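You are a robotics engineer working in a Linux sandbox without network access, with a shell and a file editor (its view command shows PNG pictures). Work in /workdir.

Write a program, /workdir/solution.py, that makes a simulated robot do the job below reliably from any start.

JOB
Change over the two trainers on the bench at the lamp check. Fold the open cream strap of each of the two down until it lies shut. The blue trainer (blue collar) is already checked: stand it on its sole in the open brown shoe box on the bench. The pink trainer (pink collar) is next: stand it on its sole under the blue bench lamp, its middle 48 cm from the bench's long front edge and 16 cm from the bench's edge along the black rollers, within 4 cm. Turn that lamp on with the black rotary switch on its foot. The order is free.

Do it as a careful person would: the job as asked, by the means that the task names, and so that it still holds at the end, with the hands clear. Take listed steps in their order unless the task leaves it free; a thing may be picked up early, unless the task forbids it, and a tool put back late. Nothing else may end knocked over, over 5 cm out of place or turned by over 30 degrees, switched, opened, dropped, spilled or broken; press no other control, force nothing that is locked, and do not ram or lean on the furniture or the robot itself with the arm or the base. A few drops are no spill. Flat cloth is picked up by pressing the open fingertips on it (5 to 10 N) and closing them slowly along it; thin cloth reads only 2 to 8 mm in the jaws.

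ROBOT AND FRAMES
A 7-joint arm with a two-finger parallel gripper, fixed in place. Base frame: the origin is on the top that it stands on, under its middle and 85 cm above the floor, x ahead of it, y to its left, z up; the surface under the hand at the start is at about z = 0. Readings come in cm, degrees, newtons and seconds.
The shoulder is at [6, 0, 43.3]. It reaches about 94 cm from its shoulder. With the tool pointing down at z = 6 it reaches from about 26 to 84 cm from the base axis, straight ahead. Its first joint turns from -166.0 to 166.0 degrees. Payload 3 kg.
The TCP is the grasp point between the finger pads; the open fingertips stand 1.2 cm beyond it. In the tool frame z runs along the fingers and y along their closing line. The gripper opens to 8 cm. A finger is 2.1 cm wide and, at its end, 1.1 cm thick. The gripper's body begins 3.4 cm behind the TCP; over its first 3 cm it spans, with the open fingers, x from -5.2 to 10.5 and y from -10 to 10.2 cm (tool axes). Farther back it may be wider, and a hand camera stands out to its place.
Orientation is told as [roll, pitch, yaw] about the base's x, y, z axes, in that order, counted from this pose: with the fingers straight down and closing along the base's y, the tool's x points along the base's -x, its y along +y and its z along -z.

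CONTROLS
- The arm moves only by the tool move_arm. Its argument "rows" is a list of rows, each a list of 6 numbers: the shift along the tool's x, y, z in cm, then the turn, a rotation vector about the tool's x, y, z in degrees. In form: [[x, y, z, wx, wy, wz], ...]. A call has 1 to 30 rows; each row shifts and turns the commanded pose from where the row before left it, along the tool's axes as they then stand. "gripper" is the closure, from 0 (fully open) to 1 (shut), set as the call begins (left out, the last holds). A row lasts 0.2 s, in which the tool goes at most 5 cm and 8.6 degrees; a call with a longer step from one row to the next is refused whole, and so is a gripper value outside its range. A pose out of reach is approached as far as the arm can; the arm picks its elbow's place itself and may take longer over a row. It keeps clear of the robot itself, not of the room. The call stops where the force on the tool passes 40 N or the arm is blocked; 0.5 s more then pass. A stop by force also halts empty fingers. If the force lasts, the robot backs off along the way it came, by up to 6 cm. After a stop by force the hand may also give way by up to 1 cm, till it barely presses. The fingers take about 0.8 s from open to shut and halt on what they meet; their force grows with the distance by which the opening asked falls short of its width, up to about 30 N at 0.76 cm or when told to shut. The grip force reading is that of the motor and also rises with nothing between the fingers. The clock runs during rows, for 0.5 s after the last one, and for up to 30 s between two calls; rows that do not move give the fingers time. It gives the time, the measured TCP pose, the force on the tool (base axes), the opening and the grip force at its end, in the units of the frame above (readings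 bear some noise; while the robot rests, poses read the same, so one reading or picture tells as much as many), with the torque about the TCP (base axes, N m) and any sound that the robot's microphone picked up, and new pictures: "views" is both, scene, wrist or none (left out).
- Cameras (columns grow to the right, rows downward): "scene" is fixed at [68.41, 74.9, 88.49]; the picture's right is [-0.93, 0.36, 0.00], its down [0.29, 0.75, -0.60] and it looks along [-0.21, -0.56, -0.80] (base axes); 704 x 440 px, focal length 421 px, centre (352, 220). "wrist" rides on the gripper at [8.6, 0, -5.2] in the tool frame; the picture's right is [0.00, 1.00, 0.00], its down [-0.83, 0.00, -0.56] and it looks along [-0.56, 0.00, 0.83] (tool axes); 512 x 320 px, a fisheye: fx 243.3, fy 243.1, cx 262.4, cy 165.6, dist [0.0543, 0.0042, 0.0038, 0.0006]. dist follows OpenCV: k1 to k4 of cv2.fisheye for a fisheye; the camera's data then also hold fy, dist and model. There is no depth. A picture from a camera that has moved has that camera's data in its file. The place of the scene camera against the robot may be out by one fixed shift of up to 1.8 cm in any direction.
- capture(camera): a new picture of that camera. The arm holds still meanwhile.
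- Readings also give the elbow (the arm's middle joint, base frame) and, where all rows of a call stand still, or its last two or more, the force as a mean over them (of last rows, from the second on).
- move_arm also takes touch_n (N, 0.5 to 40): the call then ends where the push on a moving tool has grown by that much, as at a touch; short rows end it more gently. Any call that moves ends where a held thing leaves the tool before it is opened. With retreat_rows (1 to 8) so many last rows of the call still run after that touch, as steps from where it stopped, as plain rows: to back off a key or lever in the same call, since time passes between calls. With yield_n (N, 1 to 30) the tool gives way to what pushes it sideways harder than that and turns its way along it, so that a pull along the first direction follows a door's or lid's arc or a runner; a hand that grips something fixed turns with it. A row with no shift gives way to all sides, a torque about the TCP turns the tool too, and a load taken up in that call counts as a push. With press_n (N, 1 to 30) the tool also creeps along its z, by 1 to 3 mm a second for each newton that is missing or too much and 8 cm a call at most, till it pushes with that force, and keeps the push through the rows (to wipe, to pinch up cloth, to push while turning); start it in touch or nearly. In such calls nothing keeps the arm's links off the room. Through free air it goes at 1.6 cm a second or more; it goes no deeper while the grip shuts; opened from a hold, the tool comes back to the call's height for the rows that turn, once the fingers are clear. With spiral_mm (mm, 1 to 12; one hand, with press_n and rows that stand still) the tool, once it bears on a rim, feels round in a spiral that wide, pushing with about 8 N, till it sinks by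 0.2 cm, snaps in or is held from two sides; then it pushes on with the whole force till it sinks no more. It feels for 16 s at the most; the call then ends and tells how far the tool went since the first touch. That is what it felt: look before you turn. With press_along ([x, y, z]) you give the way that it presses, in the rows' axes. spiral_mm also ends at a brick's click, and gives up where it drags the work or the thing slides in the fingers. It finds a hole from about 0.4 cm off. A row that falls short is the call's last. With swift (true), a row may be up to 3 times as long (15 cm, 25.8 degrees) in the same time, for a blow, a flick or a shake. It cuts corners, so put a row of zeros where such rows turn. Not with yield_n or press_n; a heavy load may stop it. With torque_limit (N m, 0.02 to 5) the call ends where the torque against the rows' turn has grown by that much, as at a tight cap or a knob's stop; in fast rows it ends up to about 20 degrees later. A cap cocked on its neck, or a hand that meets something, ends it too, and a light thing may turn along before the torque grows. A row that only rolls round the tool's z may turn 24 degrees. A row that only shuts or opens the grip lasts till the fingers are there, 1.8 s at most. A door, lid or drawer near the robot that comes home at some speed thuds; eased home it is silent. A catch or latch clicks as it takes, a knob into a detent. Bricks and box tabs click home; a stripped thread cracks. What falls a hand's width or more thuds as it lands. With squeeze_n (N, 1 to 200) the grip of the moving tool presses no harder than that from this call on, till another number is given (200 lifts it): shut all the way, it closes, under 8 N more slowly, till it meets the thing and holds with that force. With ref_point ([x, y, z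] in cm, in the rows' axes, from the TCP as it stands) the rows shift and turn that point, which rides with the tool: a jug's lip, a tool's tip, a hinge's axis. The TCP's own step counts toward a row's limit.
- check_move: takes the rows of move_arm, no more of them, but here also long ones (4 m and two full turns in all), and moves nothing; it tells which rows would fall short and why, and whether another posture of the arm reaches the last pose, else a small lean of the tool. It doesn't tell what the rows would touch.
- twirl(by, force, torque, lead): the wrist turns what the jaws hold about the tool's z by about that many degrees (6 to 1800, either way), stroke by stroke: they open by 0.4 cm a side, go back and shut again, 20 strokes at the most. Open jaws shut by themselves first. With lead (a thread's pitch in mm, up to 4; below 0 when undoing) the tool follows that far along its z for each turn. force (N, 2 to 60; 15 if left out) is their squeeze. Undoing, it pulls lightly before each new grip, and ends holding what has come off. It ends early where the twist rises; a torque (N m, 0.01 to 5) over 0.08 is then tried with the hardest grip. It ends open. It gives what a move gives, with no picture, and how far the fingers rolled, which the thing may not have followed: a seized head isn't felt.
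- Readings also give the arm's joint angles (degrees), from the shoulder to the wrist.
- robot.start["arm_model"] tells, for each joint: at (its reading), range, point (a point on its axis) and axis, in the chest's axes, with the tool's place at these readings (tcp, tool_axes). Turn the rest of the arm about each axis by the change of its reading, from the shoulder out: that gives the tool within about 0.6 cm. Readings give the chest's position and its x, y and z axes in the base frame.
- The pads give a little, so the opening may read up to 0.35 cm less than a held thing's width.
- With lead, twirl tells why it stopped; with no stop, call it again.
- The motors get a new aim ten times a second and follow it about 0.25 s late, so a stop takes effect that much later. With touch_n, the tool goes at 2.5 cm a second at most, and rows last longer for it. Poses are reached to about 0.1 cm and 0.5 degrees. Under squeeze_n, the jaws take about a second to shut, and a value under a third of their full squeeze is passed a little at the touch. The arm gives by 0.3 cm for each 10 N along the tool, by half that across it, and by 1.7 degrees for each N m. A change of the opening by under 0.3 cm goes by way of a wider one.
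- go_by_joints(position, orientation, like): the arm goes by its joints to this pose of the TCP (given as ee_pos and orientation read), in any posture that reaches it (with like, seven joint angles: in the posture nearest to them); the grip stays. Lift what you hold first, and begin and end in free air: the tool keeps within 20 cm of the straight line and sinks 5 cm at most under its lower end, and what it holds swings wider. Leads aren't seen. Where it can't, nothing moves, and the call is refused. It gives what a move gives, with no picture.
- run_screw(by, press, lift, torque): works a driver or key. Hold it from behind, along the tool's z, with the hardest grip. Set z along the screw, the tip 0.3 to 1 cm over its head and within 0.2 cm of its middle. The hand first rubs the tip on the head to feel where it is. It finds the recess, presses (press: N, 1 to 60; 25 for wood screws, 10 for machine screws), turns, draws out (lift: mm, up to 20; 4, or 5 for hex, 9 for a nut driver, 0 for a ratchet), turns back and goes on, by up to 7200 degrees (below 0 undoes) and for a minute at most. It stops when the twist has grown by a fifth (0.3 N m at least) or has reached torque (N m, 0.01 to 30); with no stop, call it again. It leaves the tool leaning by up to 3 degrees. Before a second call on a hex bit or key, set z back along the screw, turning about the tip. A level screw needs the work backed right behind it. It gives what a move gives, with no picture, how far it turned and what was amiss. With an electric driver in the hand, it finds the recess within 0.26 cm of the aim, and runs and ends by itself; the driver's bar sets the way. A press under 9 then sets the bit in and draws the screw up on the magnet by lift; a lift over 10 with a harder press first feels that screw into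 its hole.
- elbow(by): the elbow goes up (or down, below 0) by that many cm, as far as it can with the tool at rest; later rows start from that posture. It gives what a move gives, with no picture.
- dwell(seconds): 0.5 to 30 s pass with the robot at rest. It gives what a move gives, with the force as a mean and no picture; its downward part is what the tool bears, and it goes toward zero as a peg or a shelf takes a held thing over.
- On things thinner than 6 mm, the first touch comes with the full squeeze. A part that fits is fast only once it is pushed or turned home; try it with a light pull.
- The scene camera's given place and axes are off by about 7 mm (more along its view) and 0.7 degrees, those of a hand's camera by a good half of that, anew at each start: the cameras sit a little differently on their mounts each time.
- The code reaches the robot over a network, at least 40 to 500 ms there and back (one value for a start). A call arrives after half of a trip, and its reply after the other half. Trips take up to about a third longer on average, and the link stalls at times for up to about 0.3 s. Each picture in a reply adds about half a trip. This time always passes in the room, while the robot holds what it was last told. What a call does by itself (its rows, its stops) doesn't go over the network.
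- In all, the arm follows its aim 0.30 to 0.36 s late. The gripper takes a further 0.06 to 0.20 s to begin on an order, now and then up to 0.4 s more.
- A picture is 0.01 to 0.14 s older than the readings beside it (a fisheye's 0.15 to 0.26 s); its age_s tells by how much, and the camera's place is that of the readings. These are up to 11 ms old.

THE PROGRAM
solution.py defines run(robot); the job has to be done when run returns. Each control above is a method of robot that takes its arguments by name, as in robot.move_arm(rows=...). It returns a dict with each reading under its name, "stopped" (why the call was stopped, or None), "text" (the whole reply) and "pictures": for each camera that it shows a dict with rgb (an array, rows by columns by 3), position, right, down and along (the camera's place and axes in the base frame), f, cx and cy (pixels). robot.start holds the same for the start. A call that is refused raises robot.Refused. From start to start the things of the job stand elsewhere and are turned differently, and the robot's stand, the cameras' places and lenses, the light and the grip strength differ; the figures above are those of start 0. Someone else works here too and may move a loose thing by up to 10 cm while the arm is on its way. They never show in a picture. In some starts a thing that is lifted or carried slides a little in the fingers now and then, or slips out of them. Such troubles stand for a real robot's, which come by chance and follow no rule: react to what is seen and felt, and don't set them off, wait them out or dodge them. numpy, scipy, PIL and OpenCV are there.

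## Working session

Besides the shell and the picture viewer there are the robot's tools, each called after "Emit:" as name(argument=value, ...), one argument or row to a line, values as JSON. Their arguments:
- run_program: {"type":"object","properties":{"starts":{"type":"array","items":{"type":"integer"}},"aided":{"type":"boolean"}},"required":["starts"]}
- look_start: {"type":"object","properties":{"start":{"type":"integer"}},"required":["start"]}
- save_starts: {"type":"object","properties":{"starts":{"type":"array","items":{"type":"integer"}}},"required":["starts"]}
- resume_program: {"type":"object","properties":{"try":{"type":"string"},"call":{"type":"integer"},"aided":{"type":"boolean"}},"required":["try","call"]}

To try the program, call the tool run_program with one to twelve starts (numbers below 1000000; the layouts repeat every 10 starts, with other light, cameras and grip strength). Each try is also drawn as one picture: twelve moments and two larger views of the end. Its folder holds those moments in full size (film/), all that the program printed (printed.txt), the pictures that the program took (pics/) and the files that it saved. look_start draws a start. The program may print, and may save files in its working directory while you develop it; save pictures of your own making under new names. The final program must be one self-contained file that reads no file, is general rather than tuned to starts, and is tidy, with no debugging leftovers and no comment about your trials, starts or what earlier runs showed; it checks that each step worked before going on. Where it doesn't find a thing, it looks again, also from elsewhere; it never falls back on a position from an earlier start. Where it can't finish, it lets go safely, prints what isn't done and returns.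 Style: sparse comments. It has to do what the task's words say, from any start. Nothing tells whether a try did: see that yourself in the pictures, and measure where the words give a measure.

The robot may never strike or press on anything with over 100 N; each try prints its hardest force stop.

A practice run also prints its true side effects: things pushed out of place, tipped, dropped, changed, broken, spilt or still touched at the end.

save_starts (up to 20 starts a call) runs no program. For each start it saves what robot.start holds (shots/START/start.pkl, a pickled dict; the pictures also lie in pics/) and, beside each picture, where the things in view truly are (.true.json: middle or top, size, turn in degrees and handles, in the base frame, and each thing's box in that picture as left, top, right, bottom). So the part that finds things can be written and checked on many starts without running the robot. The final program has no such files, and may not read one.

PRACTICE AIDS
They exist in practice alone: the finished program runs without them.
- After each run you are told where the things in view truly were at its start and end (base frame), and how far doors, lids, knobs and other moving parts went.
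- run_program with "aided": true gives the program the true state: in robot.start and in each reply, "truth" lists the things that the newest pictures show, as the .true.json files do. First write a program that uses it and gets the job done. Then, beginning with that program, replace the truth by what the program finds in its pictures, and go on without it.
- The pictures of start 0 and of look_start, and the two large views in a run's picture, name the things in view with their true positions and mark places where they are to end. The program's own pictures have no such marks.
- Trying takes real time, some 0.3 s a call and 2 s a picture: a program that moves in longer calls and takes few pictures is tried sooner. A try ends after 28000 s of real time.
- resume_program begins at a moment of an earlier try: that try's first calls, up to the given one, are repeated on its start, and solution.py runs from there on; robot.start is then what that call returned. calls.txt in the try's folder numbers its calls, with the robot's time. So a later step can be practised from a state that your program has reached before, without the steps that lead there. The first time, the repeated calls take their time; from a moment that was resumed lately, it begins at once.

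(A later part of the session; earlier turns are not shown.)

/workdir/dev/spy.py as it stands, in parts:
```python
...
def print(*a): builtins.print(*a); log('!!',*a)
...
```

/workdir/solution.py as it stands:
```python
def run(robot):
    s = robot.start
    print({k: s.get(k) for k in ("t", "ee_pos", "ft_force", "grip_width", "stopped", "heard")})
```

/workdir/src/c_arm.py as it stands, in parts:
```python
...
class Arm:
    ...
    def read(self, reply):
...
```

Emit:
resume_program(
  try="037_start88",
  call=147,
)

```text
start 88: the program ran to its end; ended at 378 s after 0 calls; force stops 0; side effects: shoe tipped; bench uv switch is still touched; picture: runs/044_start88/film.png
truly, at the start (base frame, cm): hook-and-loop strap middle [26.9, 43.6, 9.6], turned to 110.1 degrees (shut 0.0, open 120.0); left trainer middle [32.3, 39.4, 6.6], turned -123.0 degrees; box top [33.9, 72.1, 0.4], turned -135.0 degrees; hook-and-loop strap middle [11.4, 54.3, 9.6], turned to 110.1 degrees (shut 0.0, open 120.0); left trainer middle [16.0, 59.4, 6.6], turned -37.0 degrees; bench UV spot top [40.3, 26.2, 0.0], turned -135.0 degrees; bench lamp switch middle [55.1, 11.3, 4.3], turned to 0.0 degrees (shut 0.0, open 60.0); conveyor speed switch middle [42.5, 62.3, 34.0], turned to 0.0 degrees (shut 0.0, open 60.0); ledge lamp switch middle [42.5, 62.3, 42.5], turned to 60.0 degrees (shut 0.0, open 60.0); conveyor stop button middle [47.6, 67.4, 34.0], slid to -0.0 (shut 0.0, open 0.4); heater switch middle [47.6, 67.4, 42.5], turned to 60.0 degrees (shut 0.0, open 60.0); shoe box middle [33.9, 72.1, 7.5], turned -135.0 degrees; conveyor start button middle [52.7, 72.5, 34.0], slid to -0.0 (shut 0.0, open 0.4); main switch middle [52.7, 72.5, 42.5],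 turned to 60.0 degrees (shut 0.0, open 60.0); lid middle [60.5, 20.9, 14.4], turned -135.0 degrees; conveyor roller middle [57.6, 33.7, -1.7], turned to 0.0 degrees (shut 0.0, open 360.0)
truly, at the end (base frame, cm): hook-and-loop strap middle [27.4, 43.9, 9.4], turned to -0.0 degrees (shut 0.0, open 120.0); left trainer middle [25.5, 44.9, 7.6], turned -137.0 degrees; box top [34.2, 72.4, 0.4], turned -134.0 degrees; hook-and-loop strap middle [15.6, 60.3, 9.4], turned to -0.0 degrees (shut 0.0, open 120.0); left trainer middle [16.2, 59.8, 6.6], turned -35.0 degrees; bench UV spot top [40.3, 26.2, 0.0], turned -135.0 degrees; bench lamp switch middle [55.1, 11.3, 4.3], turned to 60.0 degrees (shut 0.0, open 60.0); water bottle middle [60.5, 20.9, 7.4], turned -135.0 degrees; lid middle [60.5, 20.9, 14.4], turned -135.0 degrees; cement cup middle [41.7, 0.7, 2.5], turned -135.0 degrees; conveyor roller middle [57.6, 33.7, -1.7], turned to 0.0 degrees (shut 0.0, open 360.0); cement bottle middle [50.2, -7.8, 7.4], turned -135.0 degrees; conveyor roller middle [61.2, 37.3, -1.7], turned to 0.0 degrees (shut 0.0, open 360.0); lid middle [50.2, -7.8, 14.4], turned -135.0 degrees; glue syringe middle [27.8, -0.6, 1.1], turned -131.0 degrees; crepe rubber block middle [33.6, -6.7, 1.1], turned -123.0 degrees
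truly, parts that move: hook-and-loop strap turns from 0 (shut) to 120 (open) degrees: 110.1 at the start, 110.1 to 110.1 on the way, 110.1 at the end; hook-and-loop strap turns from 0 (shut) to 120 (open) degrees: 110.1 at the start, 110.1 to 110.1 on the way, 110.1 at the end; bench lamp switch turns from 0 (shut) to 60 (open) degrees: 0 at the start, 0 to 60 on the way, 60 at the end; conveyor speed switch turns from 0 (shut) to 60 (open) degrees: 0 at the start, 0 to 0 on the way, 0 at the end; ledge lamp switch turns from 0 (shut) to 60 (open) degrees: 60 at the start, 60 to 60 on the way, 60 at the end; conveyor stop button slides from 0 (shut) to 4 (open) mm: -0 at the start, -0 to -0 on the way, -0 at the end; heater switch turns from 0 (shut) to 60 (open) degrees: 60 at the start, 60 to 60 on the way, 60 at the end; conveyor start button slides from 0 (shut) to 4 (open) mm: -0 at the start, -0 to -0 on the way, -0 at the end
{'t': 378.3, 'ee_pos': [51.92, 15.35, 4.03], 'ft_force': [-2.5, 1.0, 4.0], 'grip_width': 7.95, 'stopped': None, 'heard': 'click'}
```

```bash
cd /workdir && export OMP_NUM_THREADS=1 && dev/build && awk 'length>130 {print FNR": "length}' solution.py; python -m pyflakes solution.py; (timeout 560 python dev/mock.py l 4 14 2 3 > /tmp/m1.txt 2>&1 &) ; timeout 560 python dev/mock.py r 301 302 303 304 305 306 > /tmp/m2.txt 2>&1; sleep 5; sed -E 's/ surv.*//' /tmp/m1.txt /tmp/m2.txt | cut -c1-120; grep -o '!![a-z ]*' /tmp/m1.txt /tmp/m2.txt
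```

```text
4 OK 124s/56
14 OK 146s/65
2 OK 160s/58
3 OK 109s/53
[-17. -51. 125.] [ -9.  -9. 264.] [ 13. -15.   3.] 1 OK 54s/44
[-23. -46. 338.] [-20. -22. 321.] [ 17. -10. 120.] 2 OK 66s/60 NOROUTE
[-20. -46. 291.] [-20. -10.  39.] [15. -9. 36.] 3 OK 103s/53
python3.13: No module named pyflakes
```

```bash
cd /workdir && export OMP_NUM_THREADS=1 && cat > dev/unused.py <<'EOF'
import ast,collections,builtins
src=open('/workdir/solution.py').read(); t=ast.parse(src)
loads=collections.Counter(n.id for n in ast.walk(t) if isinstance(n,ast.Name) and isinstance(n.ctx,ast.Load))
attrs=collections.Counter(n.attr for n in ast.walk(t) if isinstance(n,ast.Attribute) and isinstance(n.ctx,ast.Load))
stores={n.id for n in ast.walk(t) if isinstance(n,ast.Name) and isinstance(n.ctx,ast.Store)}
defs={n.name for n in ast.walk(t) if isinstance(n,(ast.FunctionDef,ast.ClassDef))}
imps={(a.asname or a.name) for n in ast.walk(t) if isinstance(n,(ast.Import,ast.ImportFrom)) for a in n.names}
args={a.arg for n in ast.walk(t) if isinstance(n,ast.arguments) for a in n.args+[x for x in (n.vararg,n.kwarg) if x]}
print('unused',[n for n in stores|defs|imps|args if not loads[n] and not attrs[n]])
print('attrs never read',{n.attr for n in ast.walk(t) if isinstance(n,ast.Attribute) and isinstance(n.ctx,ast.Store)}-set(attrs))
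print('undefined',[n for n in loads if n not in stores|defs|imps|args and not hasattr(builtins,n)])
for f in ast.walk(t):
    if isinstance(f,ast.FunctionDef):
        L={n.id for n in ast.walk(f) if isinstance(n,ast.Name) and isinstance(n.ctx,ast.Load)}
        S={n.id for n in ast.walk(f) if isinstance(n,ast.Name) and isinstance(n.ctx,ast.Store)}|{a.arg for a in f.args.args}
        if S-L-{'_','self'}: print(f.name,S-L-{'_','self'})
EOF
python dev/unused.py; (timeout 570 python dev/mock.py r 305 306 307 308 309 > /tmp/m1.txt 2>&1 &) ; timeout 570 python dev/mock.py r 304 > /tmp/m2.txt 2>&1; cut -c1-900 /tmp/m2.txt
```

```text
unused ['run', '__init__', '_']
attrs never read set()
undefined ['trouble']
[-23. -50.   2.] [-18. -21. 168.] [ 15. -13. 121.] 4 OK 359s/67 surv 0s/1 NOROUTE NOROUTE NOROUTE NOROUTE NOROUTE NOROUTE NOROUTE NOROUTE NOROUTE NOROUTE NOROUTE NOROUTE NOROUTE NOROUTE reac 37s/0 fold 52s/1 !!no grasp suits the blue trainer fold 2s/1 NOROUTE NOROUTE NOROUTE NOROUTE NOROUTE NOROUTE NOROUTE NOROUTE NOROUTE NOROUTE NOROUTE NOROUTE NOROUTE reac 42s/0 fold 48s/1 !!no grasp suits the blue trainer NOROUTE NOROUTE NOROUTE NOROUTE NOROUTE NOROUTE NOROUTE NOROUTE NOROUTE NOROUTE NOROUTE NOROUTE reac 38s/0 swit 44s/1 !!no grasp suits the blue trainer NOROUTE NOROUTE NOROUTE NOROUTE NOROUTE NOROUTE NOROUTE NOROUTE NOROUTE NOROUTE NOROUTE NOROUTE reac 40s/0 fold 44s/1 !!no grasp suits the blue trainer NOROUTE NOROUTE NOROUTE NOROUTE NOROUTE NOROUTE NOROUTE NOROUTE NOROUTE NOROUTE NOROUTE NOROUTE reac 44s/0 swit 49s/1 !!no grasp suits the blue trainer NOROUTE NOROUTE NOROUTE NOROUTE 
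```

```bash
cd /workdir && sed -E 's/ surv.*//' /tmp/m1.txt | cut -c1-100; pkill -f mock.py; dev/build && cp solution.py dev/final_v3.py && rm -rf dev/src_v3 && cp -r src dev/src_v3 && grep -c "" solution.py && grep -n "open(\|pickle\|truth\|SPY" solution.py
```

```text
[-10. -41. 108.] [-20. -22.  47.] [ 13. -12. 118.] 5 OK 86s/51
[-23. -49.  54.] [-10.  -7. 306.] [ 19. -15.   2.] 6 OK 199s/57
[-24. -42. 326.] [-17. -21. 300.] [ 19. -11. 122.] 7 OK 66s/46
1591
```

Emit:
run_program(
  starts=[2004,2114,2200,2301,2402,2503,2604,2705,2806,2907,3008,3109],
)

```text
start 2004: the program ran to its end; ended at 426 s after 187 calls; force stops 1, the hardest at 40 N; side effects: none; picture: runs/045_start2004/film.png
truly, at the start (base frame, cm): hook-and-loop strap middle [24.9, -31.8, 9.6], turned to 110.1 degrees (shut 0.0, open 120.0); left trainer middle [19.6, -36.3, 6.6], turned 135.0 degrees; box top [67.8, -30.2, 0.4], turned 129.0 degrees; hook-and-loop strap middle [45.3, -17.7, 9.6], turned to 110.1 degrees (shut 0.0, open 120.0); left trainer middle [43.9, -10.9, 6.6], turned 17.0 degrees; bench UV spot top [19.1, -33.2, 0.0], turned 135.0 degrees; bench lamp switch middle [4.3, -48.1, 4.3], turned to 0.0 degrees (shut 0.0, open 60.0); conveyor speed switch middle [55.2, -35.4, 34.0], turned to 0.0 degrees (shut 0.0, open 60.0); ledge lamp switch middle [55.2, -35.4, 42.5], turned to 60.0 degrees (shut 0.0, open 60.0); conveyor stop button middle [60.3, -40.5, 34.0], slid to -0.0 (shut 0.0, open 0.4); heater switch middle [60.3, -40.5, 42.5], turned to 60.0 degrees (shut 0.0, open 60.0); conveyor start button middle [65.4, -45.6, 34.0], slid to -0.0 (shut 0.0, open 0.4); shoe box middle [67.8, -30.2, 7.5], turned 129.0 degrees; outfeed curtain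 strip middle [61.8, -55.1, 11.2], turned to -0.0 degrees (shut 0.0, open 80.0)
truly, at the end (base frame, cm): hook-and-loop strap middle [67.2, -29.6, 9.8], turned to -0.0 degrees (shut 0.0, open 120.0); left trainer middle [67.4, -30.3, 7.0], turned -63.0 degrees; box top [67.8, -30.1, 0.4], turned 129.0 degrees; hook-and-loop strap middle [20.9, -32.0, 9.4], turned to -0.0 degrees (shut 0.0, open 120.0); left trainer middle [20.3, -31.7, 6.6], turned 165.0 degrees; bench lamp switch middle [4.3, -48.1, 4.3], turned to 59.9 degrees (shut 0.0, open 60.0); conveyor speed switch middle [55.2, -35.4, 34.0], turned to 0.0 degrees (shut 0.0, open 60.0); lid middle [13.8, -53.4, 14.4], turned 135.0 degrees; ledge lamp switch middle [55.2, -35.4, 42.5], turned to 60.0 degrees (shut 0.0, open 60.0); conveyor stop button middle [60.3, -40.5, 34.0], slid to -0.0 (shut 0.0, open 0.4); conveyor roller middle [26.6, -50.5, -1.7], turned to 0.0 degrees (shut 0.0, open 360.0); water bottle middle [13.8, -53.4, 7.4], turned 135.0 degrees; heater switch middle [60.3, -40.5, 42.5], turned to 60.0 degrees (shut 0.0, open 60.0); conveyor roller middle [30.2, -54.1, -1.7], turned to 0.0 degrees (shut 0.0, open 360.0); conveyor roller middle [33.8, -57.7, -1.7], turned to 0.0 degrees (shut 0.0, open 360.0); conveyor start button middle [65.4, -45.6, 34.0], slid to -0.0 (shut 0.0, open 0.4)
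truly, parts that move: hook-and-loop strap turns from 0 (shut) to 120 (open) degrees: 110.1 at the start, 110.1 to 110.1 on the way, 110.1 at the end; hook-and-loop strap turns from 0 (shut) to 120 (open) degrees: 110.1 at the start, 110.1 to 110.1 on the way, 110.1 at the end; bench lamp switch turns from 0 (shut) to 60 (open) degrees: 0 at the start, 0 to 59.9 on the way, 59.9 at the end; conveyor speed switch turns from 0 (shut) to 60 (open) degrees: 0 at the start, 0 to 0 on the way, 0 at the end; ledge lamp switch turns from 0 (shut) to 60 (open) degrees: 60 at the start, 60 to 60 on the way, 60 at the end; conveyor stop button slides from 0 (shut) to 4 (open) mm: -0 at the start, -0 to -0 on the way, -0 at the end; heater switch turns from 0 (shut) to 60 (open) degrees: 60 at the start, 60 to 60 on the way, 60 at the end; conveyor start button slides from 0 (shut) to 4 (open) mm: -0 at the start, -0 to -0 on the way, -0 at the end

start 2114: the program ran to its end; ended at 453 s after 188 calls; force stops 0; side effects: none; picture: runs/045_start2114/film.png
truly, at the start (base frame, cm): hook-and-loop strap middle [24.9, -31.8, 9.6], turned to 110.1 degrees (shut 0.0, open 120.0); left trainer middle [19.6, -36.3, 6.6], turned 135.0 degrees; box top [67.8, -30.2, 0.4], turned 129.0 degrees; hook-and-loop strap middle [45.3, -17.7, 9.6], turned to 110.1 degrees (shut 0.0, open 120.0); left trainer middle [43.9, -10.9, 6.6], turned 17.0 degrees; bench UV spot top [19.1, -33.2, 0.0], turned 135.0 degrees; bench lamp switch middle [4.3, -48.1, 4.3], turned to 0.0 degrees (shut 0.0, open 60.0); lid middle [13.8, -53.4, 14.4], turned 135.0 degrees; conveyor speed switch middle [55.2, -35.4, 34.0], turned to 0.0 degrees (shut 0.0, open 60.0); ledge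 lamp switch middle [55.2, -35.4, 42.5], turned to 60.0 degrees (shut 0.0, open 60.0); conveyor stop button middle [60.3, -40.5, 34.0], slid to -0.0 (shut 0.0, open 0.4); water bottle middle [13.8, -53.4, 7.4], turned 135.0 degrees; heater switch middle [60.3, -40.5, 42.5], turned to 60.0 degrees (shut 0.0, open 60.0); conveyor start button middle [65.4, -45.6, 34.0], slid to -0.0 (shut 0.0, open 0.4); conveyor roller middle [26.6, -50.5, -1.7], turned to 0.0 degrees (shut 0.0, open 360.0); outfeed curtain strip middle [46.2, -70.6, 11.2], turned to -0.0 degrees (shut 0.0, open 80.0)
truly, at the end (base frame, cm): hook-and-loop strap middle [67.2, -31.0, 9.8], turned to -0.0 degrees (shut 0.0, open 120.0); left trainer middle [66.7, -30.4, 7.0], turned 141.0 degrees; hook-and-loop strap middle [20.8, -31.6, 9.4], turned to -0.0 degrees (shut 0.0, open 120.0); left trainer middle [20.1, -31.5, 6.6], turned -179.0 degrees; bench lamp switch middle [4.3, -48.1, 4.3], turned to 59.9 degrees (shut 0.0, open 60.0); conveyor speed switch middle [55.2, -35.4, 34.0], turned to 0.0 degrees (shut 0.0, open 60.0); lid middle [13.8, -53.4, 14.4], turned 135.0 degrees; ledge lamp switch middle [55.2, -35.4, 42.5], turned to 60.0 degrees (shut 0.0, open 60.0); conveyor stop button middle [60.3, -40.5, 34.0], slid to -0.0 (shut 0.0, open 0.4); conveyor roller middle [26.6, -50.5, -1.7], turned to 0.0 degrees (shut 0.0, open 360.0); water bottle middle [13.8, -53.4, 7.4], turned 135.0 degrees; heater switch middle [60.3, -40.5, 42.5], turned to 60.0 degrees (shut 0.0, open 60.0); conveyor roller middle [30.2, -54.1, -1.7], turned to 0.0 degrees (shut 0.0, open 360.0); conveyor roller middle [33.8, -57.7, -1.7], turned to 0.0 degrees (shut 0.0, open 360.0); conveyor start button middle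 [65.4, -45.6, 34.0], slid to -0.0 (shut 0.0, open 0.4); cement cup middle [-6.4, -34.6, 2.5], turned 135.0 degrees
truly, parts that move: hook-and-loop strap turns from 0 (shut) to 120 (open) degrees: 110.1 at the start, 110.1 to 110.1 on the way, 110.1 at the end; hook-and-loop strap turns from 0 (shut) to 120 (open) degrees: 110.1 at the start, 110.1 to 110.1 on the way, 110.1 at the end; bench lamp switch turns from 0 (shut) to 60 (open) degrees: 0 at the start, 0 to 59.9 on the way, 59.9 at the end; conveyor speed switch turns from 0 (shut) to 60 (open) degrees: 0 at the start, 0 to 0 on the way, 0 at the end; ledge lamp switch turns from 0 (shut) to 60 (open) degrees: 60 at the start, 60 to 60 on the way, 60 at the end; conveyor stop button slides from 0 (shut) to 4 (open) mm: -0 at the start, -0 to -0 on the way, -0 at the end; heater switch turns from 0 (shut) to 60 (open) degrees: 60 at the start, 60 to 60 on the way, 60 at the end; conveyor start button slides from 0 (shut) to 4 (open) mm: -0 at the start, -0 to -0 on the way, -0 at the end

start 2200: the program ran to its end; ended at 367 s after 154 calls; force stops 0; side effects: none; picture: runs/045_start2200/film.png
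truly, at the start (base frame, cm): hook-and-loop strap middle [46.8, 3.5, 9.6], turned to 110.1 degrees (shut 0.0, open 120.0); left trainer middle [47.3, -3.4, 6.6], turned -172.0 degrees; box top [76.8, 31.6, 0.4], turned 177.0 degrees; hook-and-loop strap middle [41.1, 31.3, 9.6], turned to 110.1 degrees (shut 0.0, open 120.0); left trainer middle [45.2, 25.7, 6.6], turned -139.0 degrees; bench UV spot top [42.0, -10.0, 0.0], turned 180.0 degrees; bench lamp switch middle [42.0, -31.0, 4.3], turned to 0.0 degrees (shut 0.0, open 60.0); lid middle [52.5, -28.0, 14.4], turned 180.0 degrees; lid middle [25.0, -41.0, 14.4], turned 180.0 degrees; water bottle middle [52.5, -28.0, 7.4], turned 180.0 degrees; cement cup middle [25.0, -29.0, 2.5], turned 180.0 degrees; cement bottle middle [25.0, -41.0, 7.4], turned 180.0 degrees; cleaner spray bottle trigger middle [11.0, -36.9, 18.0], turned to -0.0 degrees (shut 0.0, open 20.0); glue syringe middle [14.2, -20.1, 1.1], turned -176.0 degrees; crepe rubber block middle [14.0, -28.5, 1.1], turned -168.0 degrees; scrap tin middle [52.5, -41.5, 3.0], turned 180.0 degrees
truly, at the end (base frame, cm): hook-and-loop strap middle [77.0, 31.3, 9.8], turned to -0.0 degrees (shut 0.0, open 120.0); left trainer middle [77.7, 31.2, 7.0], turned -3.0 degrees; hook-and-loop strap middle [42.3, -7.6, 9.4], turned to -0.0 degrees (shut 0.0, open 120.0); left trainer middle [41.6, -7.8, 6.6], turned -150.0 degrees; bench lamp switch middle [42.0, -31.0, 4.3], turned to 60.0 degrees (shut 0.0, open 60.0); conveyor speed switch middle [69.1, 14.0, 34.0], turned to 0.0 degrees (shut 0.0, open 60.0); lid middle [52.5, -28.0, 14.4], turned 180.0 degrees; ledge lamp switch middle [69.1, 14.0, 42.5], turned to 60.0 degrees (shut 0.0, open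 60.0); water bottle middle [52.5, -28.0, 7.4], turned 180.0 degrees; conveyor stop button middle [76.3, 14.0, 34.0], slid to -0.0 (shut 0.0, open 0.4); conveyor roller middle [59.6, -16.9, -1.7], turned to 0.0 degrees (shut 0.0, open 360.0); conveyor roller middle [64.6, -16.9, -1.7], turned to 0.0 degrees (shut 0.0, open 360.0); heater switch middle [76.3, 14.0, 42.5], turned to 60.0 degrees (shut 0.0, open 60.0); glue syringe middle [14.2, -20.1, 1.1], turned -176.0 degrees; cement cup middle [25.0, -29.0, 2.5], turned 180.0 degrees; conveyor roller middle [69.7, -16.9, -1.7], turned to 0.0 degrees (shut 0.0, open 360.0)
truly, parts that move: hook-and-loop strap turns from 0 (shut) to 120 (open) degrees: 110.1 at the start, 110.1 to 110.1 on the way, 110.1 at the end; hook-and-loop strap turns from 0 (shut) to 120 (open) degrees: 110.1 at the start, 109.4 to 110.1 on the way, 109.4 at the end; bench lamp switch turns from 0 (shut) to 60 (open) degrees: 0 at the start, 0 to 60 on the way, 60 at the end; cleaner spray bottle trigger turns from 0 (shut) to 20 (open) degrees: -0 at the start, -0 to -0 on the way, -0 at the end; ledge lamp switch turns from 0 (shut) to 60 (open) degrees: 60 at the start, 60 to 60 on the way, 60 at the end; conveyor speed switch turns from 0 (shut) to 60 (open) degrees: 0 at the start, 0 to 0 on the way, 0 at the end; heater switch turns from 0 (shut) to 60 (open) degrees: 60 at the start, 60 to 60 on the way, 60 at the end; conveyor stop button slides from 0 (shut) to 4 (open) mm: -0 at the start, -0 to -0 on the way, -0 at the end
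the fingers did not get behind the strap

start 2301: the program ran to its end; ended at 412 s after 164 calls; force stops 0; side effects: none; picture: runs/045_start2301/film.png
truly, at the start (base frame, cm): hook-and-loop strap middle [33.0, 34.5, 9.6], turned to 110.1 degrees (shut 0.0, open 120.0); left trainer middle [33.4, 27.6, 6.6], turned -172.0 degrees; box top [33.7, 69.4, 0.5], turned 22.0 degrees; hook-and-loop strap middle [18.5, 53.5, 9.6], turned to 110.1 degrees (shut 0.0, open 120.0); left trainer middle [15.5, 47.2, 6.6], turned 159.0 degrees; bench UV spot top [36.8, 22.6, 0.0], turned -135.0 degrees; bench lamp switch middle [51.6, 7.8, 4.3], turned to 0.0 degrees (shut 0.0, open 60.0); lid middle [56.9, 17.3, 14.4], turned -135.0 degrees; conveyor speed switch middle [38.9, 58.8, 34.0], turned to 0.0 degrees (shut 0.0, open 60.0); ledge lamp switch middle [38.9, 58.8, 42.5], turned to 60.0 degrees (shut 0.0, open 60.0); glue syringe middle [24.3, -4.2, 1.1], turned -131.0 degrees; cement cup middle [38.2, -2.8, 2.5], turned -135.0 degrees; water bottle middle [56.9, 17.3, 7.4], turned -135.0 degrees
truly, at the end (base frame, cm): hook-and-loop strap middle [33.8, 69.7, 9.9], turned to -0.0 degrees (shut 0.0, open 120.0); left trainer middle [34.5, 69.6, 7.1], turned -2.0 degrees; hook-and-loop strap middle [34.8, 24.3, 9.4], turned to -0.0 degrees (shut 0.0, open 120.0); left trainer middle [34.7, 23.6, 6.6], turned -90.0 degrees; bench lamp switch middle [51.6, 7.8, 4.3], turned to 60.0 degrees (shut 0.0, open 60.0); conveyor speed switch middle [38.9, 58.8, 34.0], turned to 0.0 degrees (shut 0.0, open 60.0); ledge lamp switch middle [38.9, 58.8, 42.5], turned to 60.0 degrees (shut 0.0, open 60.0); lid middle [56.9, 17.3, 14.4],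 turned -135.0 degrees; conveyor stop button middle [44.0, 63.9, 34.0], slid to -0.0 (shut 0.0, open 0.4); conveyor roller middle [54.1, 30.2, -1.7], turned to 0.0 degrees (shut 0.0, open 360.0); water bottle middle [56.9, 17.3, 7.4], turned -135.0 degrees; heater switch middle [44.0, 63.9, 42.5], turned to 60.0 degrees (shut 0.0, open 60.0); conveyor roller middle [57.7, 33.8, -1.7], turned to 0.0 degrees (shut 0.0, open 360.0); conveyor roller middle [61.2, 37.4, -1.7], turned to 0.0 degrees (shut 0.0, open 360.0); shoe box middle [33.7, 69.4, 7.6], turned 22.0 degrees; conveyor start button middle [49.1, 69.0, 34.0], slid to -0.0 (shut 0.0, open 0.4)
truly, parts that move: hook-and-loop strap turns from 0 (shut) to 120 (open) degrees: 110.1 at the start, 110.1 to 110.1 on the way, 110.1 at the end; hook-and-loop strap turns from 0 (shut) to 120 (open) degrees: 110.1 at the start, 110.1 to 110.1 on the way, 110.1 at the end; bench lamp switch turns from 0 (shut) to 60 (open) degrees: 0 at the start, 0 to 60 on the way, 60 at the end; conveyor speed switch turns from 0 (shut) to 60 (open) degrees: 0 at the start, 0 to 0 on the way, 0 at the end; ledge lamp switch turns from 0 (shut) to 60 (open) degrees: 60 at the start, 60 to 60 on the way, 60 at the end; conveyor stop button slides from 0 (shut) to 4 (open) mm: -0 at the start, -0 to -0 on the way, -0 at the end; heater switch turns from 0 (shut) to 60 (open) degrees: 60 at the start, 60 to 60 on the way, 60 at the end; conveyor start button slides from 0 (shut) to 4 (open) mm: -0 at the start, -0 to -0 on the way, -0 at the end
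the pink trainer was not where it had been
the pink trainer slipped out of the fingers

start 2402: the program ran to its end; ended at 338 s after 162 calls; force stops 0; side effects: none; picture: runs/045_start2402/film.png
truly, at the start (base frame, cm): hook-and-loop strap middle [36.3, 16.4, 9.6], turned to 110.1 degrees (shut 0.0, open 120.0); left trainer middle [34.0, 22.9, 6.6], turned 24.0 degrees; box top [35.1, 72.4, 0.4], turned 41.0 degrees; hook-and-loop strap middle [19.0, 54.4, 9.6], turned to 110.1 degrees (shut 0.0, open 120.0); left trainer middle [15.6, 48.4, 6.6], turned 155.0 degrees; bench lamp switch middle [51.6, 7.8, 4.3], turned to 0.0 degrees (shut 0.0, open 60.0); conveyor speed switch middle [38.9, 58.8, 34.0], turned to 0.0 degrees (shut 0.0, open 60.0); ledge lamp switch middle [38.9, 58.8, 42.5], turned to 60.0 degrees (shut 0.0, open 60.0); conveyor stop button middle [44.0, 63.9, 34.0], slid to -0.0 (shut 0.0, open 0.4); lid middle [56.9, 17.3, 14.4], turned -135.0 degrees; heater switch middle [44.0, 63.9, 42.5], turned to 60.0 degrees (shut 0.0, open 60.0); conveyor roller middle [54.1, 30.2, -1.7], turned to 0.0 degrees (shut 0.0, open 360.0); water bottle middle [56.9, 17.3, 7.4], turned -135.0 degrees; conveyor start button middle [49.1, 69.0, 34.0], slid to -0.0 (shut 0.0, open 0.4); conveyor roller middle [57.7, 33.8, -1.7], turned to 0.0 degrees (shut 0.0, open 360.0); main switch middle [49.1, 69.0, 42.5], turned to 60.0 degrees (shut 0.0, open 60.0)
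truly, at the end (base frame, cm): hook-and-loop strap middle [34.6, 72.0, 9.8], turned to -0.0 degrees (shut 0.0, open 120.0); left trainer middle [35.3, 72.2, 7.0], turned 17.0 degrees; hook-and-loop strap middle [34.9, 25.3, 9.4], turned to -0.0 degrees (shut 0.0, open 120.0); left trainer middle [34.8, 24.6, 6.6], turned -90.0 degrees; bench lamp switch middle [51.6, 7.8, 4.3], turned to 59.9 degrees (shut 0.0, open 60.0); conveyor speed switch middle [38.9, 58.8, 34.0], turned to 0.0 degrees (shut 0.0, open 60.0); ledge lamp switch middle [38.9, 58.8, 42.5], turned to 60.0 degrees (shut 0.0, open 60.0); lid middle [56.9, 17.3, 14.4], turned -135.0 degrees; conveyor stop button middle [44.0, 63.9, 34.0], slid to -0.0 (shut 0.0, open 0.4); conveyor roller middle [54.1, 30.2, -1.7], turned to 0.0 degrees (shut 0.0, open 360.0); water bottle middle [56.9, 17.3, 7.4], turned -135.0 degrees; heater switch middle [44.0, 63.9, 42.5], turned to 60.0 degrees (shut 0.0, open 60.0); conveyor roller middle [57.7, 33.8, -1.7], turned to 0.0 degrees (shut 0.0, open 360.0); conveyor start button middle [49.1, 69.0, 34.0], slid to -0.0 (shut 0.0, open 0.4); conveyor roller middle [61.2, 37.4, -1.7], turned to 0.0 degrees (shut 0.0, open 360.0); cement cup middle [38.2, -2.8, 2.5], turned -135.0 degrees
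truly, parts that move: hook-and-loop strap turns from 0 (shut) to 120 (open) degrees: 110.1 at the start, 110.1 to 110.1 on the way, 110.1 at the end; hook-and-loop strap turns from 0 (shut) to 120 (open) degrees: 110.1 at the start, 107.6 to 110.1 on the way, 107.6 at the end; bench lamp switch turns from 0 (shut) to 60 (open) degrees: 0 at the start, 0 to 59.9 on the way, 59.9 at the end; conveyor speed switch turns from 0 (shut) to 60 (open) degrees: 0 at the start, 0 to 0 on the way, 0 at the end; ledge lamp switch turns from 0 (shut) to 60 (open) degrees: 60 at the start, 60 to 60 on the way, 60 at the end; conveyor stop button slides from 0 (shut) to 4 (open) mm: -0 at the start, -0 to -0 on the way, -0 at the end; heater switch turns from 0 (shut) to 60 (open) degrees: 60 at the start, 60 to 60 on the way, 60 at the end; conveyor roller turns from 0 (shut) to 360 (open) degrees: 0 at the start, 0 to 0 on the way, 0 at the end

start 2503: the program ran to its end; ended at 345 s after 159 calls; force stops 0; side effects: none; picture: runs/045_start2503/film.png
truly, at the start (base frame, cm): hook-and-loop strap middle [40.8, -13.1, 9.6], turned to 110.1 degrees (shut 0.0, open 120.0); left trainer middle [43.2, -6.6, 6.6], turned -16.0 degrees; box top [74.5, 26.9, 0.5], turned -56.0 degrees; hook-and-loop strap middle [40.5, 35.0, 9.6], turned to 110.1 degrees (shut 0.0, open 120.0); left trainer middle [39.9, 28.1, 6.6], turned 180.0 degrees; bench UV spot top [42.0, -10.0, 0.0], turned 180.0 degrees; bench lamp switch middle [42.0, -31.0, 4.3], turned to 0.0 degrees (shut 0.0, open 60.0); lid middle [52.5, -28.0, 14.4], turned 180.0 degrees; conveyor speed switch middle [69.1, 14.0, 34.0], turned to 0.0 degrees (shut 0.0, open 60.0); ledge lamp switch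 middle [69.1, 14.0, 42.5], turned to 60.0 degrees (shut 0.0, open 60.0); water bottle middle [52.5, -28.0, 7.4], turned 180.0 degrees; conveyor stop button middle [76.3, 14.0, 34.0], slid to -0.0 (shut 0.0, open 0.4); conveyor roller middle [59.6, -16.9, -1.7], turned to 0.0 degrees (shut 0.0, open 360.0); conveyor roller middle [64.6, -16.9, -1.7], turned to 0.0 degrees (shut 0.0, open 360.0); heater switch middle [76.3, 14.0, 42.5], turned to 60.0 degrees (shut 0.0, open 60.0); conveyor roller middle [69.7, -16.9, -1.7], turned to 0.0 degrees (shut 0.0, open 360.0)
truly, at the end (base frame, cm): hook-and-loop strap middle [76.1, 24.6, 9.9], turned to -0.0 degrees (shut 0.0, open 120.0); left trainer middle [75.8, 25.3, 7.1], turned 125.0 degrees; hook-and-loop strap middle [42.3, -6.7, 9.4], turned to -0.0 degrees (shut 0.0, open 120.0); left trainer middle [41.8, -7.3, 6.6], turned -120.0 degrees; bench UV spot top [42.0, -10.0, 0.0], turned 180.0 degrees; bench lamp switch middle [42.0, -31.0, 4.3], turned to 59.9 degrees (shut 0.0, open 60.0); conveyor speed switch middle [69.1, 14.0, 34.0], turned to 0.0 degrees (shut 0.0, open 60.0); ledge lamp switch middle [69.1, 14.0, 42.5], turned to 60.0 degrees (shut 0.0, open 60.0); lid middle [52.5, -28.0, 14.4], turned 180.0 degrees; conveyor stop button middle [76.3, 14.0, 34.0], slid to -0.0 (shut 0.0, open 0.4); conveyor roller middle [59.6, -16.9, -1.7], turned to 0.0 degrees (shut 0.0, open 360.0); water bottle middle [52.5, -28.0, 7.4], turned 180.0 degrees; heater switch middle [76.3, 14.0, 42.5], turned to 60.0 degrees (shut 0.0, open 60.0); conveyor roller middle [64.6, -16.9, -1.7], turned to 0.0 degrees (shut 0.0, open 360.0); conveyor start button middle [83.5, 14.0, 34.0], slid to -0.0 (shut 0.0, open 0.4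); conveyor roller middle [69.7, -16.9, -1.7], turned to 0.0 degrees (shut 0.0, open 360.0)
truly, parts that move: hook-and-loop strap turns from 0 (shut) to 120 (open) degrees: 110.1 at the start, 110.1 to 110.1 on the way, 110.1 at the end; hook-and-loop strap turns from 0 (shut) to 120 (open) degrees: 110.1 at the start, 110.1 to 110.1 on the way, 110.1 at the end; bench lamp switch turns from 0 (shut) to 60 (open) degrees: 0 at the start, 0 to 59.9 on the way, 59.9 at the end; conveyor speed switch turns from 0 (shut) to 60 (open) degrees: 0 at the start, 0 to 0 on the way, 0 at the end; ledge lamp switch turns from 0 (shut) to 60 (open) degrees: 60 at the start, 60 to 60 on the way, 60 at the end; conveyor stop button slides from 0 (shut) to 4 (open) mm: -0 at the start, -0 to -0 on the way, -0 at the end; conveyor roller turns from 0 (shut) to 360 (open) degrees: 0 at the start, 0 to 0 on the way, 0 at the end; conveyor roller turns from 0 (shut) to 360 (open) degrees: 0 at the start, 0 to 0 on the way, 0 at the end
the blue trainer slid in the fingers
the blue trainer slipped out of the fingers

start 2604: the program ran to its end; ended at 387 s after 171 calls; force stops 0; side effects: none; picture: runs/045_start2604/film.png
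truly, at the start (base frame, cm): hook-and-loop strap middle [24.9, -31.8, 9.6], turned to 110.1 degrees (shut 0.0, open 120.0); left trainer middle [19.6, -36.3, 6.6], turned 135.0 degrees; box top [67.8, -30.2, 0.4], turned 129.0 degrees; hook-and-loop strap middle [45.3, -17.7, 9.6], turned to 110.1 degrees (shut 0.0, open 120.0); left trainer middle [43.9, -10.9, 6.6], turned 17.0 degrees; bench UV spot top [19.1, -33.2, 0.0], turned 135.0 degrees; bench lamp switch middle [4.3, -48.1, 4.3], turned to 0.0 degrees (shut 0.0, open 60.0); conveyor speed switch middle [55.2, -35.4, 34.0], turned to 0.0 degrees (shut 0.0, open 60.0); ledge lamp switch middle [55.2, -35.4, 42.5], turned to 60.0 degrees (shut 0.0, open 60.0); conveyor stop button middle [60.3, -40.5, 34.0], slid to -0.0 (shut 0.0, open 0.4); heater switch middle [60.3, -40.5, 42.5], turned to 60.0 degrees (shut 0.0, open 60.0); conveyor start button middle [65.4, -45.6, 34.0], slid to -0.0 (shut 0.0, open 0.4); main switch middle [65.4, -45.6, 42.5], turned to 60.0 degrees (shut 0.0, open 60.0); shoe box middle [67.8, -30.2, 7.5], turned 129.0 degrees; outfeed curtain strip middle [61.8, -55.1, 11.2], turned to -0.0 degrees (shut 0.0, open 80.0)
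truly, at the end (base frame, cm): hook-and-loop strap middle [66.1, -29.6, 9.8], turned to -0.0 degrees (shut 0.0, open 120.0); left trainer middle [66.4, -30.3, 7.0], turned -64.0 degrees; hook-and-loop strap middle [20.9, -31.6, 9.4], turned to 0.0 degrees (shut 0.0, open 120.0); left trainer middle [20.3, -31.3, 6.6], turned 165.0 degrees; bench lamp switch middle [4.3, -48.1, 4.3], turned to 60.0 degrees (shut 0.0, open 60.0); conveyor speed switch middle [55.2, -35.4, 34.0], turned to 0.0 degrees (shut 0.0, open 60.0); lid middle [13.8, -53.4, 14.4], turned 135.0 degrees; ledge lamp switch middle [55.2, -35.4, 42.5], turned to 60.0 degrees (shut 0.0, open 60.0); conveyor stop button middle [60.3, -40.5, 34.0], slid to -0.0 (shut 0.0, open 0.4); conveyor roller middle [26.6, -50.5, -1.7], turned to 0.0 degrees (shut 0.0, open 360.0); water bottle middle [13.8, -53.4, 7.4], turned 135.0 degrees; conveyor roller middle [30.2, -54.1, -1.7], turned to 0.0 degrees (shut 0.0, open 360.0); heater switch middle [60.3, -40.5, 42.5], turned to 60.0 degrees (shut 0.0, open 60.0); conveyor roller middle [33.8, -57.7, -1.7], turned to 0.0 degrees (shut 0.0, open 360.0); conveyor start button middle [65.4, -45.6, 34.0], slid to -0.0 (shut 0.0, open 0.4); cement cup middle [-6.4, -34.6, 2.5], turned 135.0 degrees
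truly, parts that move: hook-and-loop strap turns from 0 (shut) to 120 (open) degrees: 110.1 at the start, 110.1 to 110.1 on the way, 110.1 at the end; hook-and-loop strap turns from 0 (shut) to 120 (open) degrees: 110.1 at the start, 110.1 to 110.1 on the way, 110.1 at the end; bench lamp switch turns from 0 (shut) to 60 (open) degrees: 0 at the start, 0 to 60 on the way, 60 at the end; conveyor speed switch turns from 0 (shut) to 60 (open) degrees: 0 at the start, 0 to 0 on the way, 0 at the end; ledge lamp switch turns from 0 (shut) to 60 (open) degrees: 60 at the start, 60 to 60 on the way, 60 at the end; conveyor stop button slides from 0 (shut) to 4 (open) mm: -0 at the start, -0 to -0 on the way, -0 at the end; heater switch turns from 0 (shut) to 60 (open) degrees: 60 at the start, 60 to 60 on the way, 60 at the end; conveyor start button slides from 0 (shut) to 4 (open) mm: -0 at the start, -0 to -0 on the way, -0 at the end
the blue trainer was not where it had been

start 2705: the program ran to its end; ended at 278 s after 131 calls; force stops 0; side effects: none; picture: runs/045_start2705/film.png
truly, at the start (base frame, cm): hook-and-loop strap middle [21.1, 30.6, 9.6], turned to 110.1 degrees (shut 0.0, open 120.0); left trainer middle [28.0, 29.9, 6.6], turned -91.0 degrees; hook-and-loop strap middle [5.1, 45.9, 9.6], turned to 110.1 degrees (shut 0.0, open 120.0); left trainer middle [11.2, 49.2, 6.6], turned -58.0 degrees; bench UV spot top [36.8, 22.6, 0.0], turned -135.0 degrees; bench lamp switch middle [51.6, 7.8, 4.3], turned to 0.0 degrees (shut 0.0, open 60.0); conveyor speed switch middle [38.9, 58.8, 34.0], turned to 0.0 degrees (shut 0.0, open 60.0); ledge lamp switch middle [38.9, 58.8, 42.5], turned to 60.0 degrees (shut 0.0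, open 60.0); conveyor stop button middle [44.0, 63.9, 34.0], slid to -0.0 (shut 0.0, open 0.4); heater switch middle [44.0, 63.9, 42.5], turned to 60.0 degrees (shut 0.0, open 60.0); conveyor start button middle [49.1, 69.0, 34.0], slid to -0.0 (shut 0.0, open 0.4); main switch middle [49.1, 69.0, 42.5], turned to 60.0 degrees (shut 0.0, open 60.0); shoe box middle [32.4, 75.7, 7.5], turned -127.0 degrees
truly, at the end (base frame, cm): hook-and-loop strap middle [32.8, 75.8, 9.8], turned to -0.0 degrees (shut 0.0, open 120.0); left trainer middle [33.3, 76.3, 7.0], turned 53.0 degrees; hook-and-loop strap middle [35.0, 24.5, 9.4], turned to -0.0 degrees (shut 0.0, open 120.0); left trainer middle [34.9, 23.8, 6.6], turned -89.0 degrees; bench lamp switch middle [51.6, 7.8, 4.3], turned to 59.9 degrees (shut 0.0, open 60.0); conveyor speed switch middle [38.9, 58.8, 34.0], turned to 0.0 degrees (shut 0.0, open 60.0); ledge lamp switch middle [38.9, 58.8, 42.5], turned to 60.0 degrees (shut 0.0, open 60.0); lid middle [56.9, 17.3, 14.4], turned -135.0 degrees; conveyor stop button middle [44.0, 63.9, 34.0], slid to -0.0 (shut 0.0, open 0.4); conveyor roller middle [54.1, 30.2, -1.7], turned to 0.0 degrees (shut 0.0, open 360.0); water bottle middle [56.9, 17.3, 7.4], turned -135.0 degrees; heater switch middle [44.0, 63.9, 42.5], turned to 60.0 degrees (shut 0.0, open 60.0); conveyor roller middle [57.7, 33.8, -1.7], turned to 0.0 degrees (shut 0.0, open 360.0); conveyor roller middle [61.2, 37.3, -1.7], turned to 0.0 degrees (shut 0.0, open 360.0); conveyor start button middle [49.1, 69.0, 34.0], slid to -0.0 (shut 0.0, open 0.4); cement cup middle [38.2, -2.8, 2.5], turned -135.0 degrees
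truly, parts that move: hook-and-loop strap turns from 0 (shut) to 120 (open) degrees: 110.1 at the start, 110.1 to 110.1 on the way, 110.1 at the end; hook-and-loop strap turns from 0 (shut) to 120 (open) degrees: 110.1 at the start, 110.1 to 110.1 on the way, 110.1 at the end; bench lamp switch turns from 0 (shut) to 60 (open) degrees: 0 at the start, 0 to 59.9 on the way, 59.9 at the end; conveyor speed switch turns from 0 (shut) to 60 (open) degrees: 0 at the start, 0 to 0 on the way, 0 at the end; ledge lamp switch turns from 0 (shut) to 60 (open) degrees: 60 at the start, 60 to 60 on the way, 60 at the end; conveyor stop button slides from 0 (shut) to 4 (open) mm: -0 at the start, -0 to -0 on the way, -0 at the end; heater switch turns from 0 (shut) to 60 (open) degrees: 60 at the start, 60 to 60 on the way, 60 at the end; conveyor start button slides from 0 (shut) to 4 (open) mm: -0 at the start, -0 to -0 on the way, -0 at the end

start 2806: the program ran to its end; ended at 351 s after 153 calls; force stops 0; side effects: none; picture: runs/045_start2806/film.png
truly, at the start (base frame, cm): hook-and-loop strap middle [23.2, 27.2, 9.6], turned to 110.1 degrees (shut 0.0, open 120.0); left trainer middle [30.1, 27.0, 6.6], turned -87.0 degrees; box top [33.8, 69.0, 0.5], turned 113.0 degrees; hook-and-loop strap middle [10.4, 40.2, 9.6], turned to 110.1 degrees (shut 0.0, open 120.0); left trainer middle [10.4, 47.1, 6.6], turned 4.0 degrees; bench UV spot top [36.8, 22.6, 0.0], turned -135.0 degrees; bench lamp switch middle [51.6, 7.8, 4.3], turned to 0.0 degrees (shut 0.0, open 60.0); conveyor speed switch middle [38.9, 58.8, 34.0], turned to 0.0 degrees (shut 0.0, open 60.0); ledge lamp switch middle [38.9, 58.8, 42.5], turned to 60.0 degrees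 (shut 0.0, open 60.0); conveyor stop button middle [44.0, 63.9, 34.0], slid to -0.0 (shut 0.0, open 0.4); heater switch middle [44.0, 63.9, 42.5], turned to 60.0 degrees (shut 0.0, open 60.0); conveyor start button middle [49.1, 69.0, 34.0], slid to -0.0 (shut 0.0, open 0.4); lid middle [56.9, 17.3, 14.4], turned -135.0 degrees; conveyor roller middle [54.1, 30.2, -1.7], turned to 0.0 degrees (shut 0.0, open 360.0); conveyor roller middle [57.7, 33.8, -1.7], turned to 0.0 degrees (shut 0.0, open 360.0); main switch middle [49.1, 69.0, 42.5], turned to 60.0 degrees (shut 0.0, open 60.0)
truly, at the end (base frame, cm): hook-and-loop strap middle [33.6, 70.0, 9.9], turned to -0.0 degrees (shut 0.0, open 120.0); left trainer middle [33.8, 69.3, 7.1], turned -67.0 degrees; hook-and-loop strap middle [34.1, 25.2, 9.4], turned to -0.0 degrees (shut 0.0, open 120.0); left trainer middle [34.4, 24.5, 6.6], turned -59.0 degrees; bench lamp switch middle [51.6, 7.8, 4.3], turned to 59.9 degrees (shut 0.0, open 60.0); conveyor speed switch middle [38.9, 58.8, 34.0], turned to 0.0 degrees (shut 0.0, open 60.0); ledge lamp switch middle [38.9, 58.8, 42.5], turned to 60.0 degrees (shut 0.0, open 60.0); lid middle [56.9, 17.3, 14.4], turned -135.0 degrees; conveyor stop button middle [44.0, 63.9, 34.0], slid to -0.0 (shut 0.0, open 0.4); conveyor roller middle [54.1, 30.2, -1.7], turned to 0.0 degrees (shut 0.0, open 360.0); water bottle middle [56.9, 17.3, 7.4], turned -135.0 degrees; heater switch middle [44.0, 63.9, 42.5], turned to 60.0 degrees (shut 0.0, open 60.0); conveyor roller middle [57.7, 33.8, -1.7], turned to 0.0 degrees (shut 0.0, open 360.0); shoe box middle [33.6, 69.3, 7.6], turned 113.0 degrees; conveyor roller middle [61.2, 37.3, -1.7], turned to -0.0 degrees (shut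 0.0, open 360.0); conveyor start button middle [49.1, 69.0, 34.0], slid to -0.0 (shut 0.0, open 0.4)
truly, parts that move: hook-and-loop strap turns from 0 (shut) to 120 (open) degrees: 110.1 at the start, 110.1 to 110.1 on the way, 110.1 at the end; hook-and-loop strap turns from 0 (shut) to 120 (open) degrees: 110.1 at the start, -0 to 110.1 on the way, -0 at the end; bench lamp switch turns from 0 (shut) to 60 (open) degrees: 0 at the start, 0 to 59.9 on the way, 59.9 at the end; conveyor speed switch turns from 0 (shut) to 60 (open) degrees: 0 at the start, 0 to 0 on the way, 0 at the end; ledge lamp switch turns from 0 (shut) to 60 (open) degrees: 60 at the start, 60 to 60 on the way, 60 at the end; conveyor stop button slides from 0 (shut) to 4 (open) mm: -0 at the start, -0 to -0 on the way, -0 at the end; heater switch turns from 0 (shut) to 60 (open) degrees: 60 at the start, 60 to 60 on the way, 60 at the end; conveyor start button slides from 0 (shut) to 4 (open) mm: -0 at the start, -0 to -0 on the way, -0 at the end
the blue trainer slipped out of the fingers

start 2907: the program ran to its end; ended at 262 s after 144 calls; force stops 0; side effects: none; picture: runs/045_start2907/film.png
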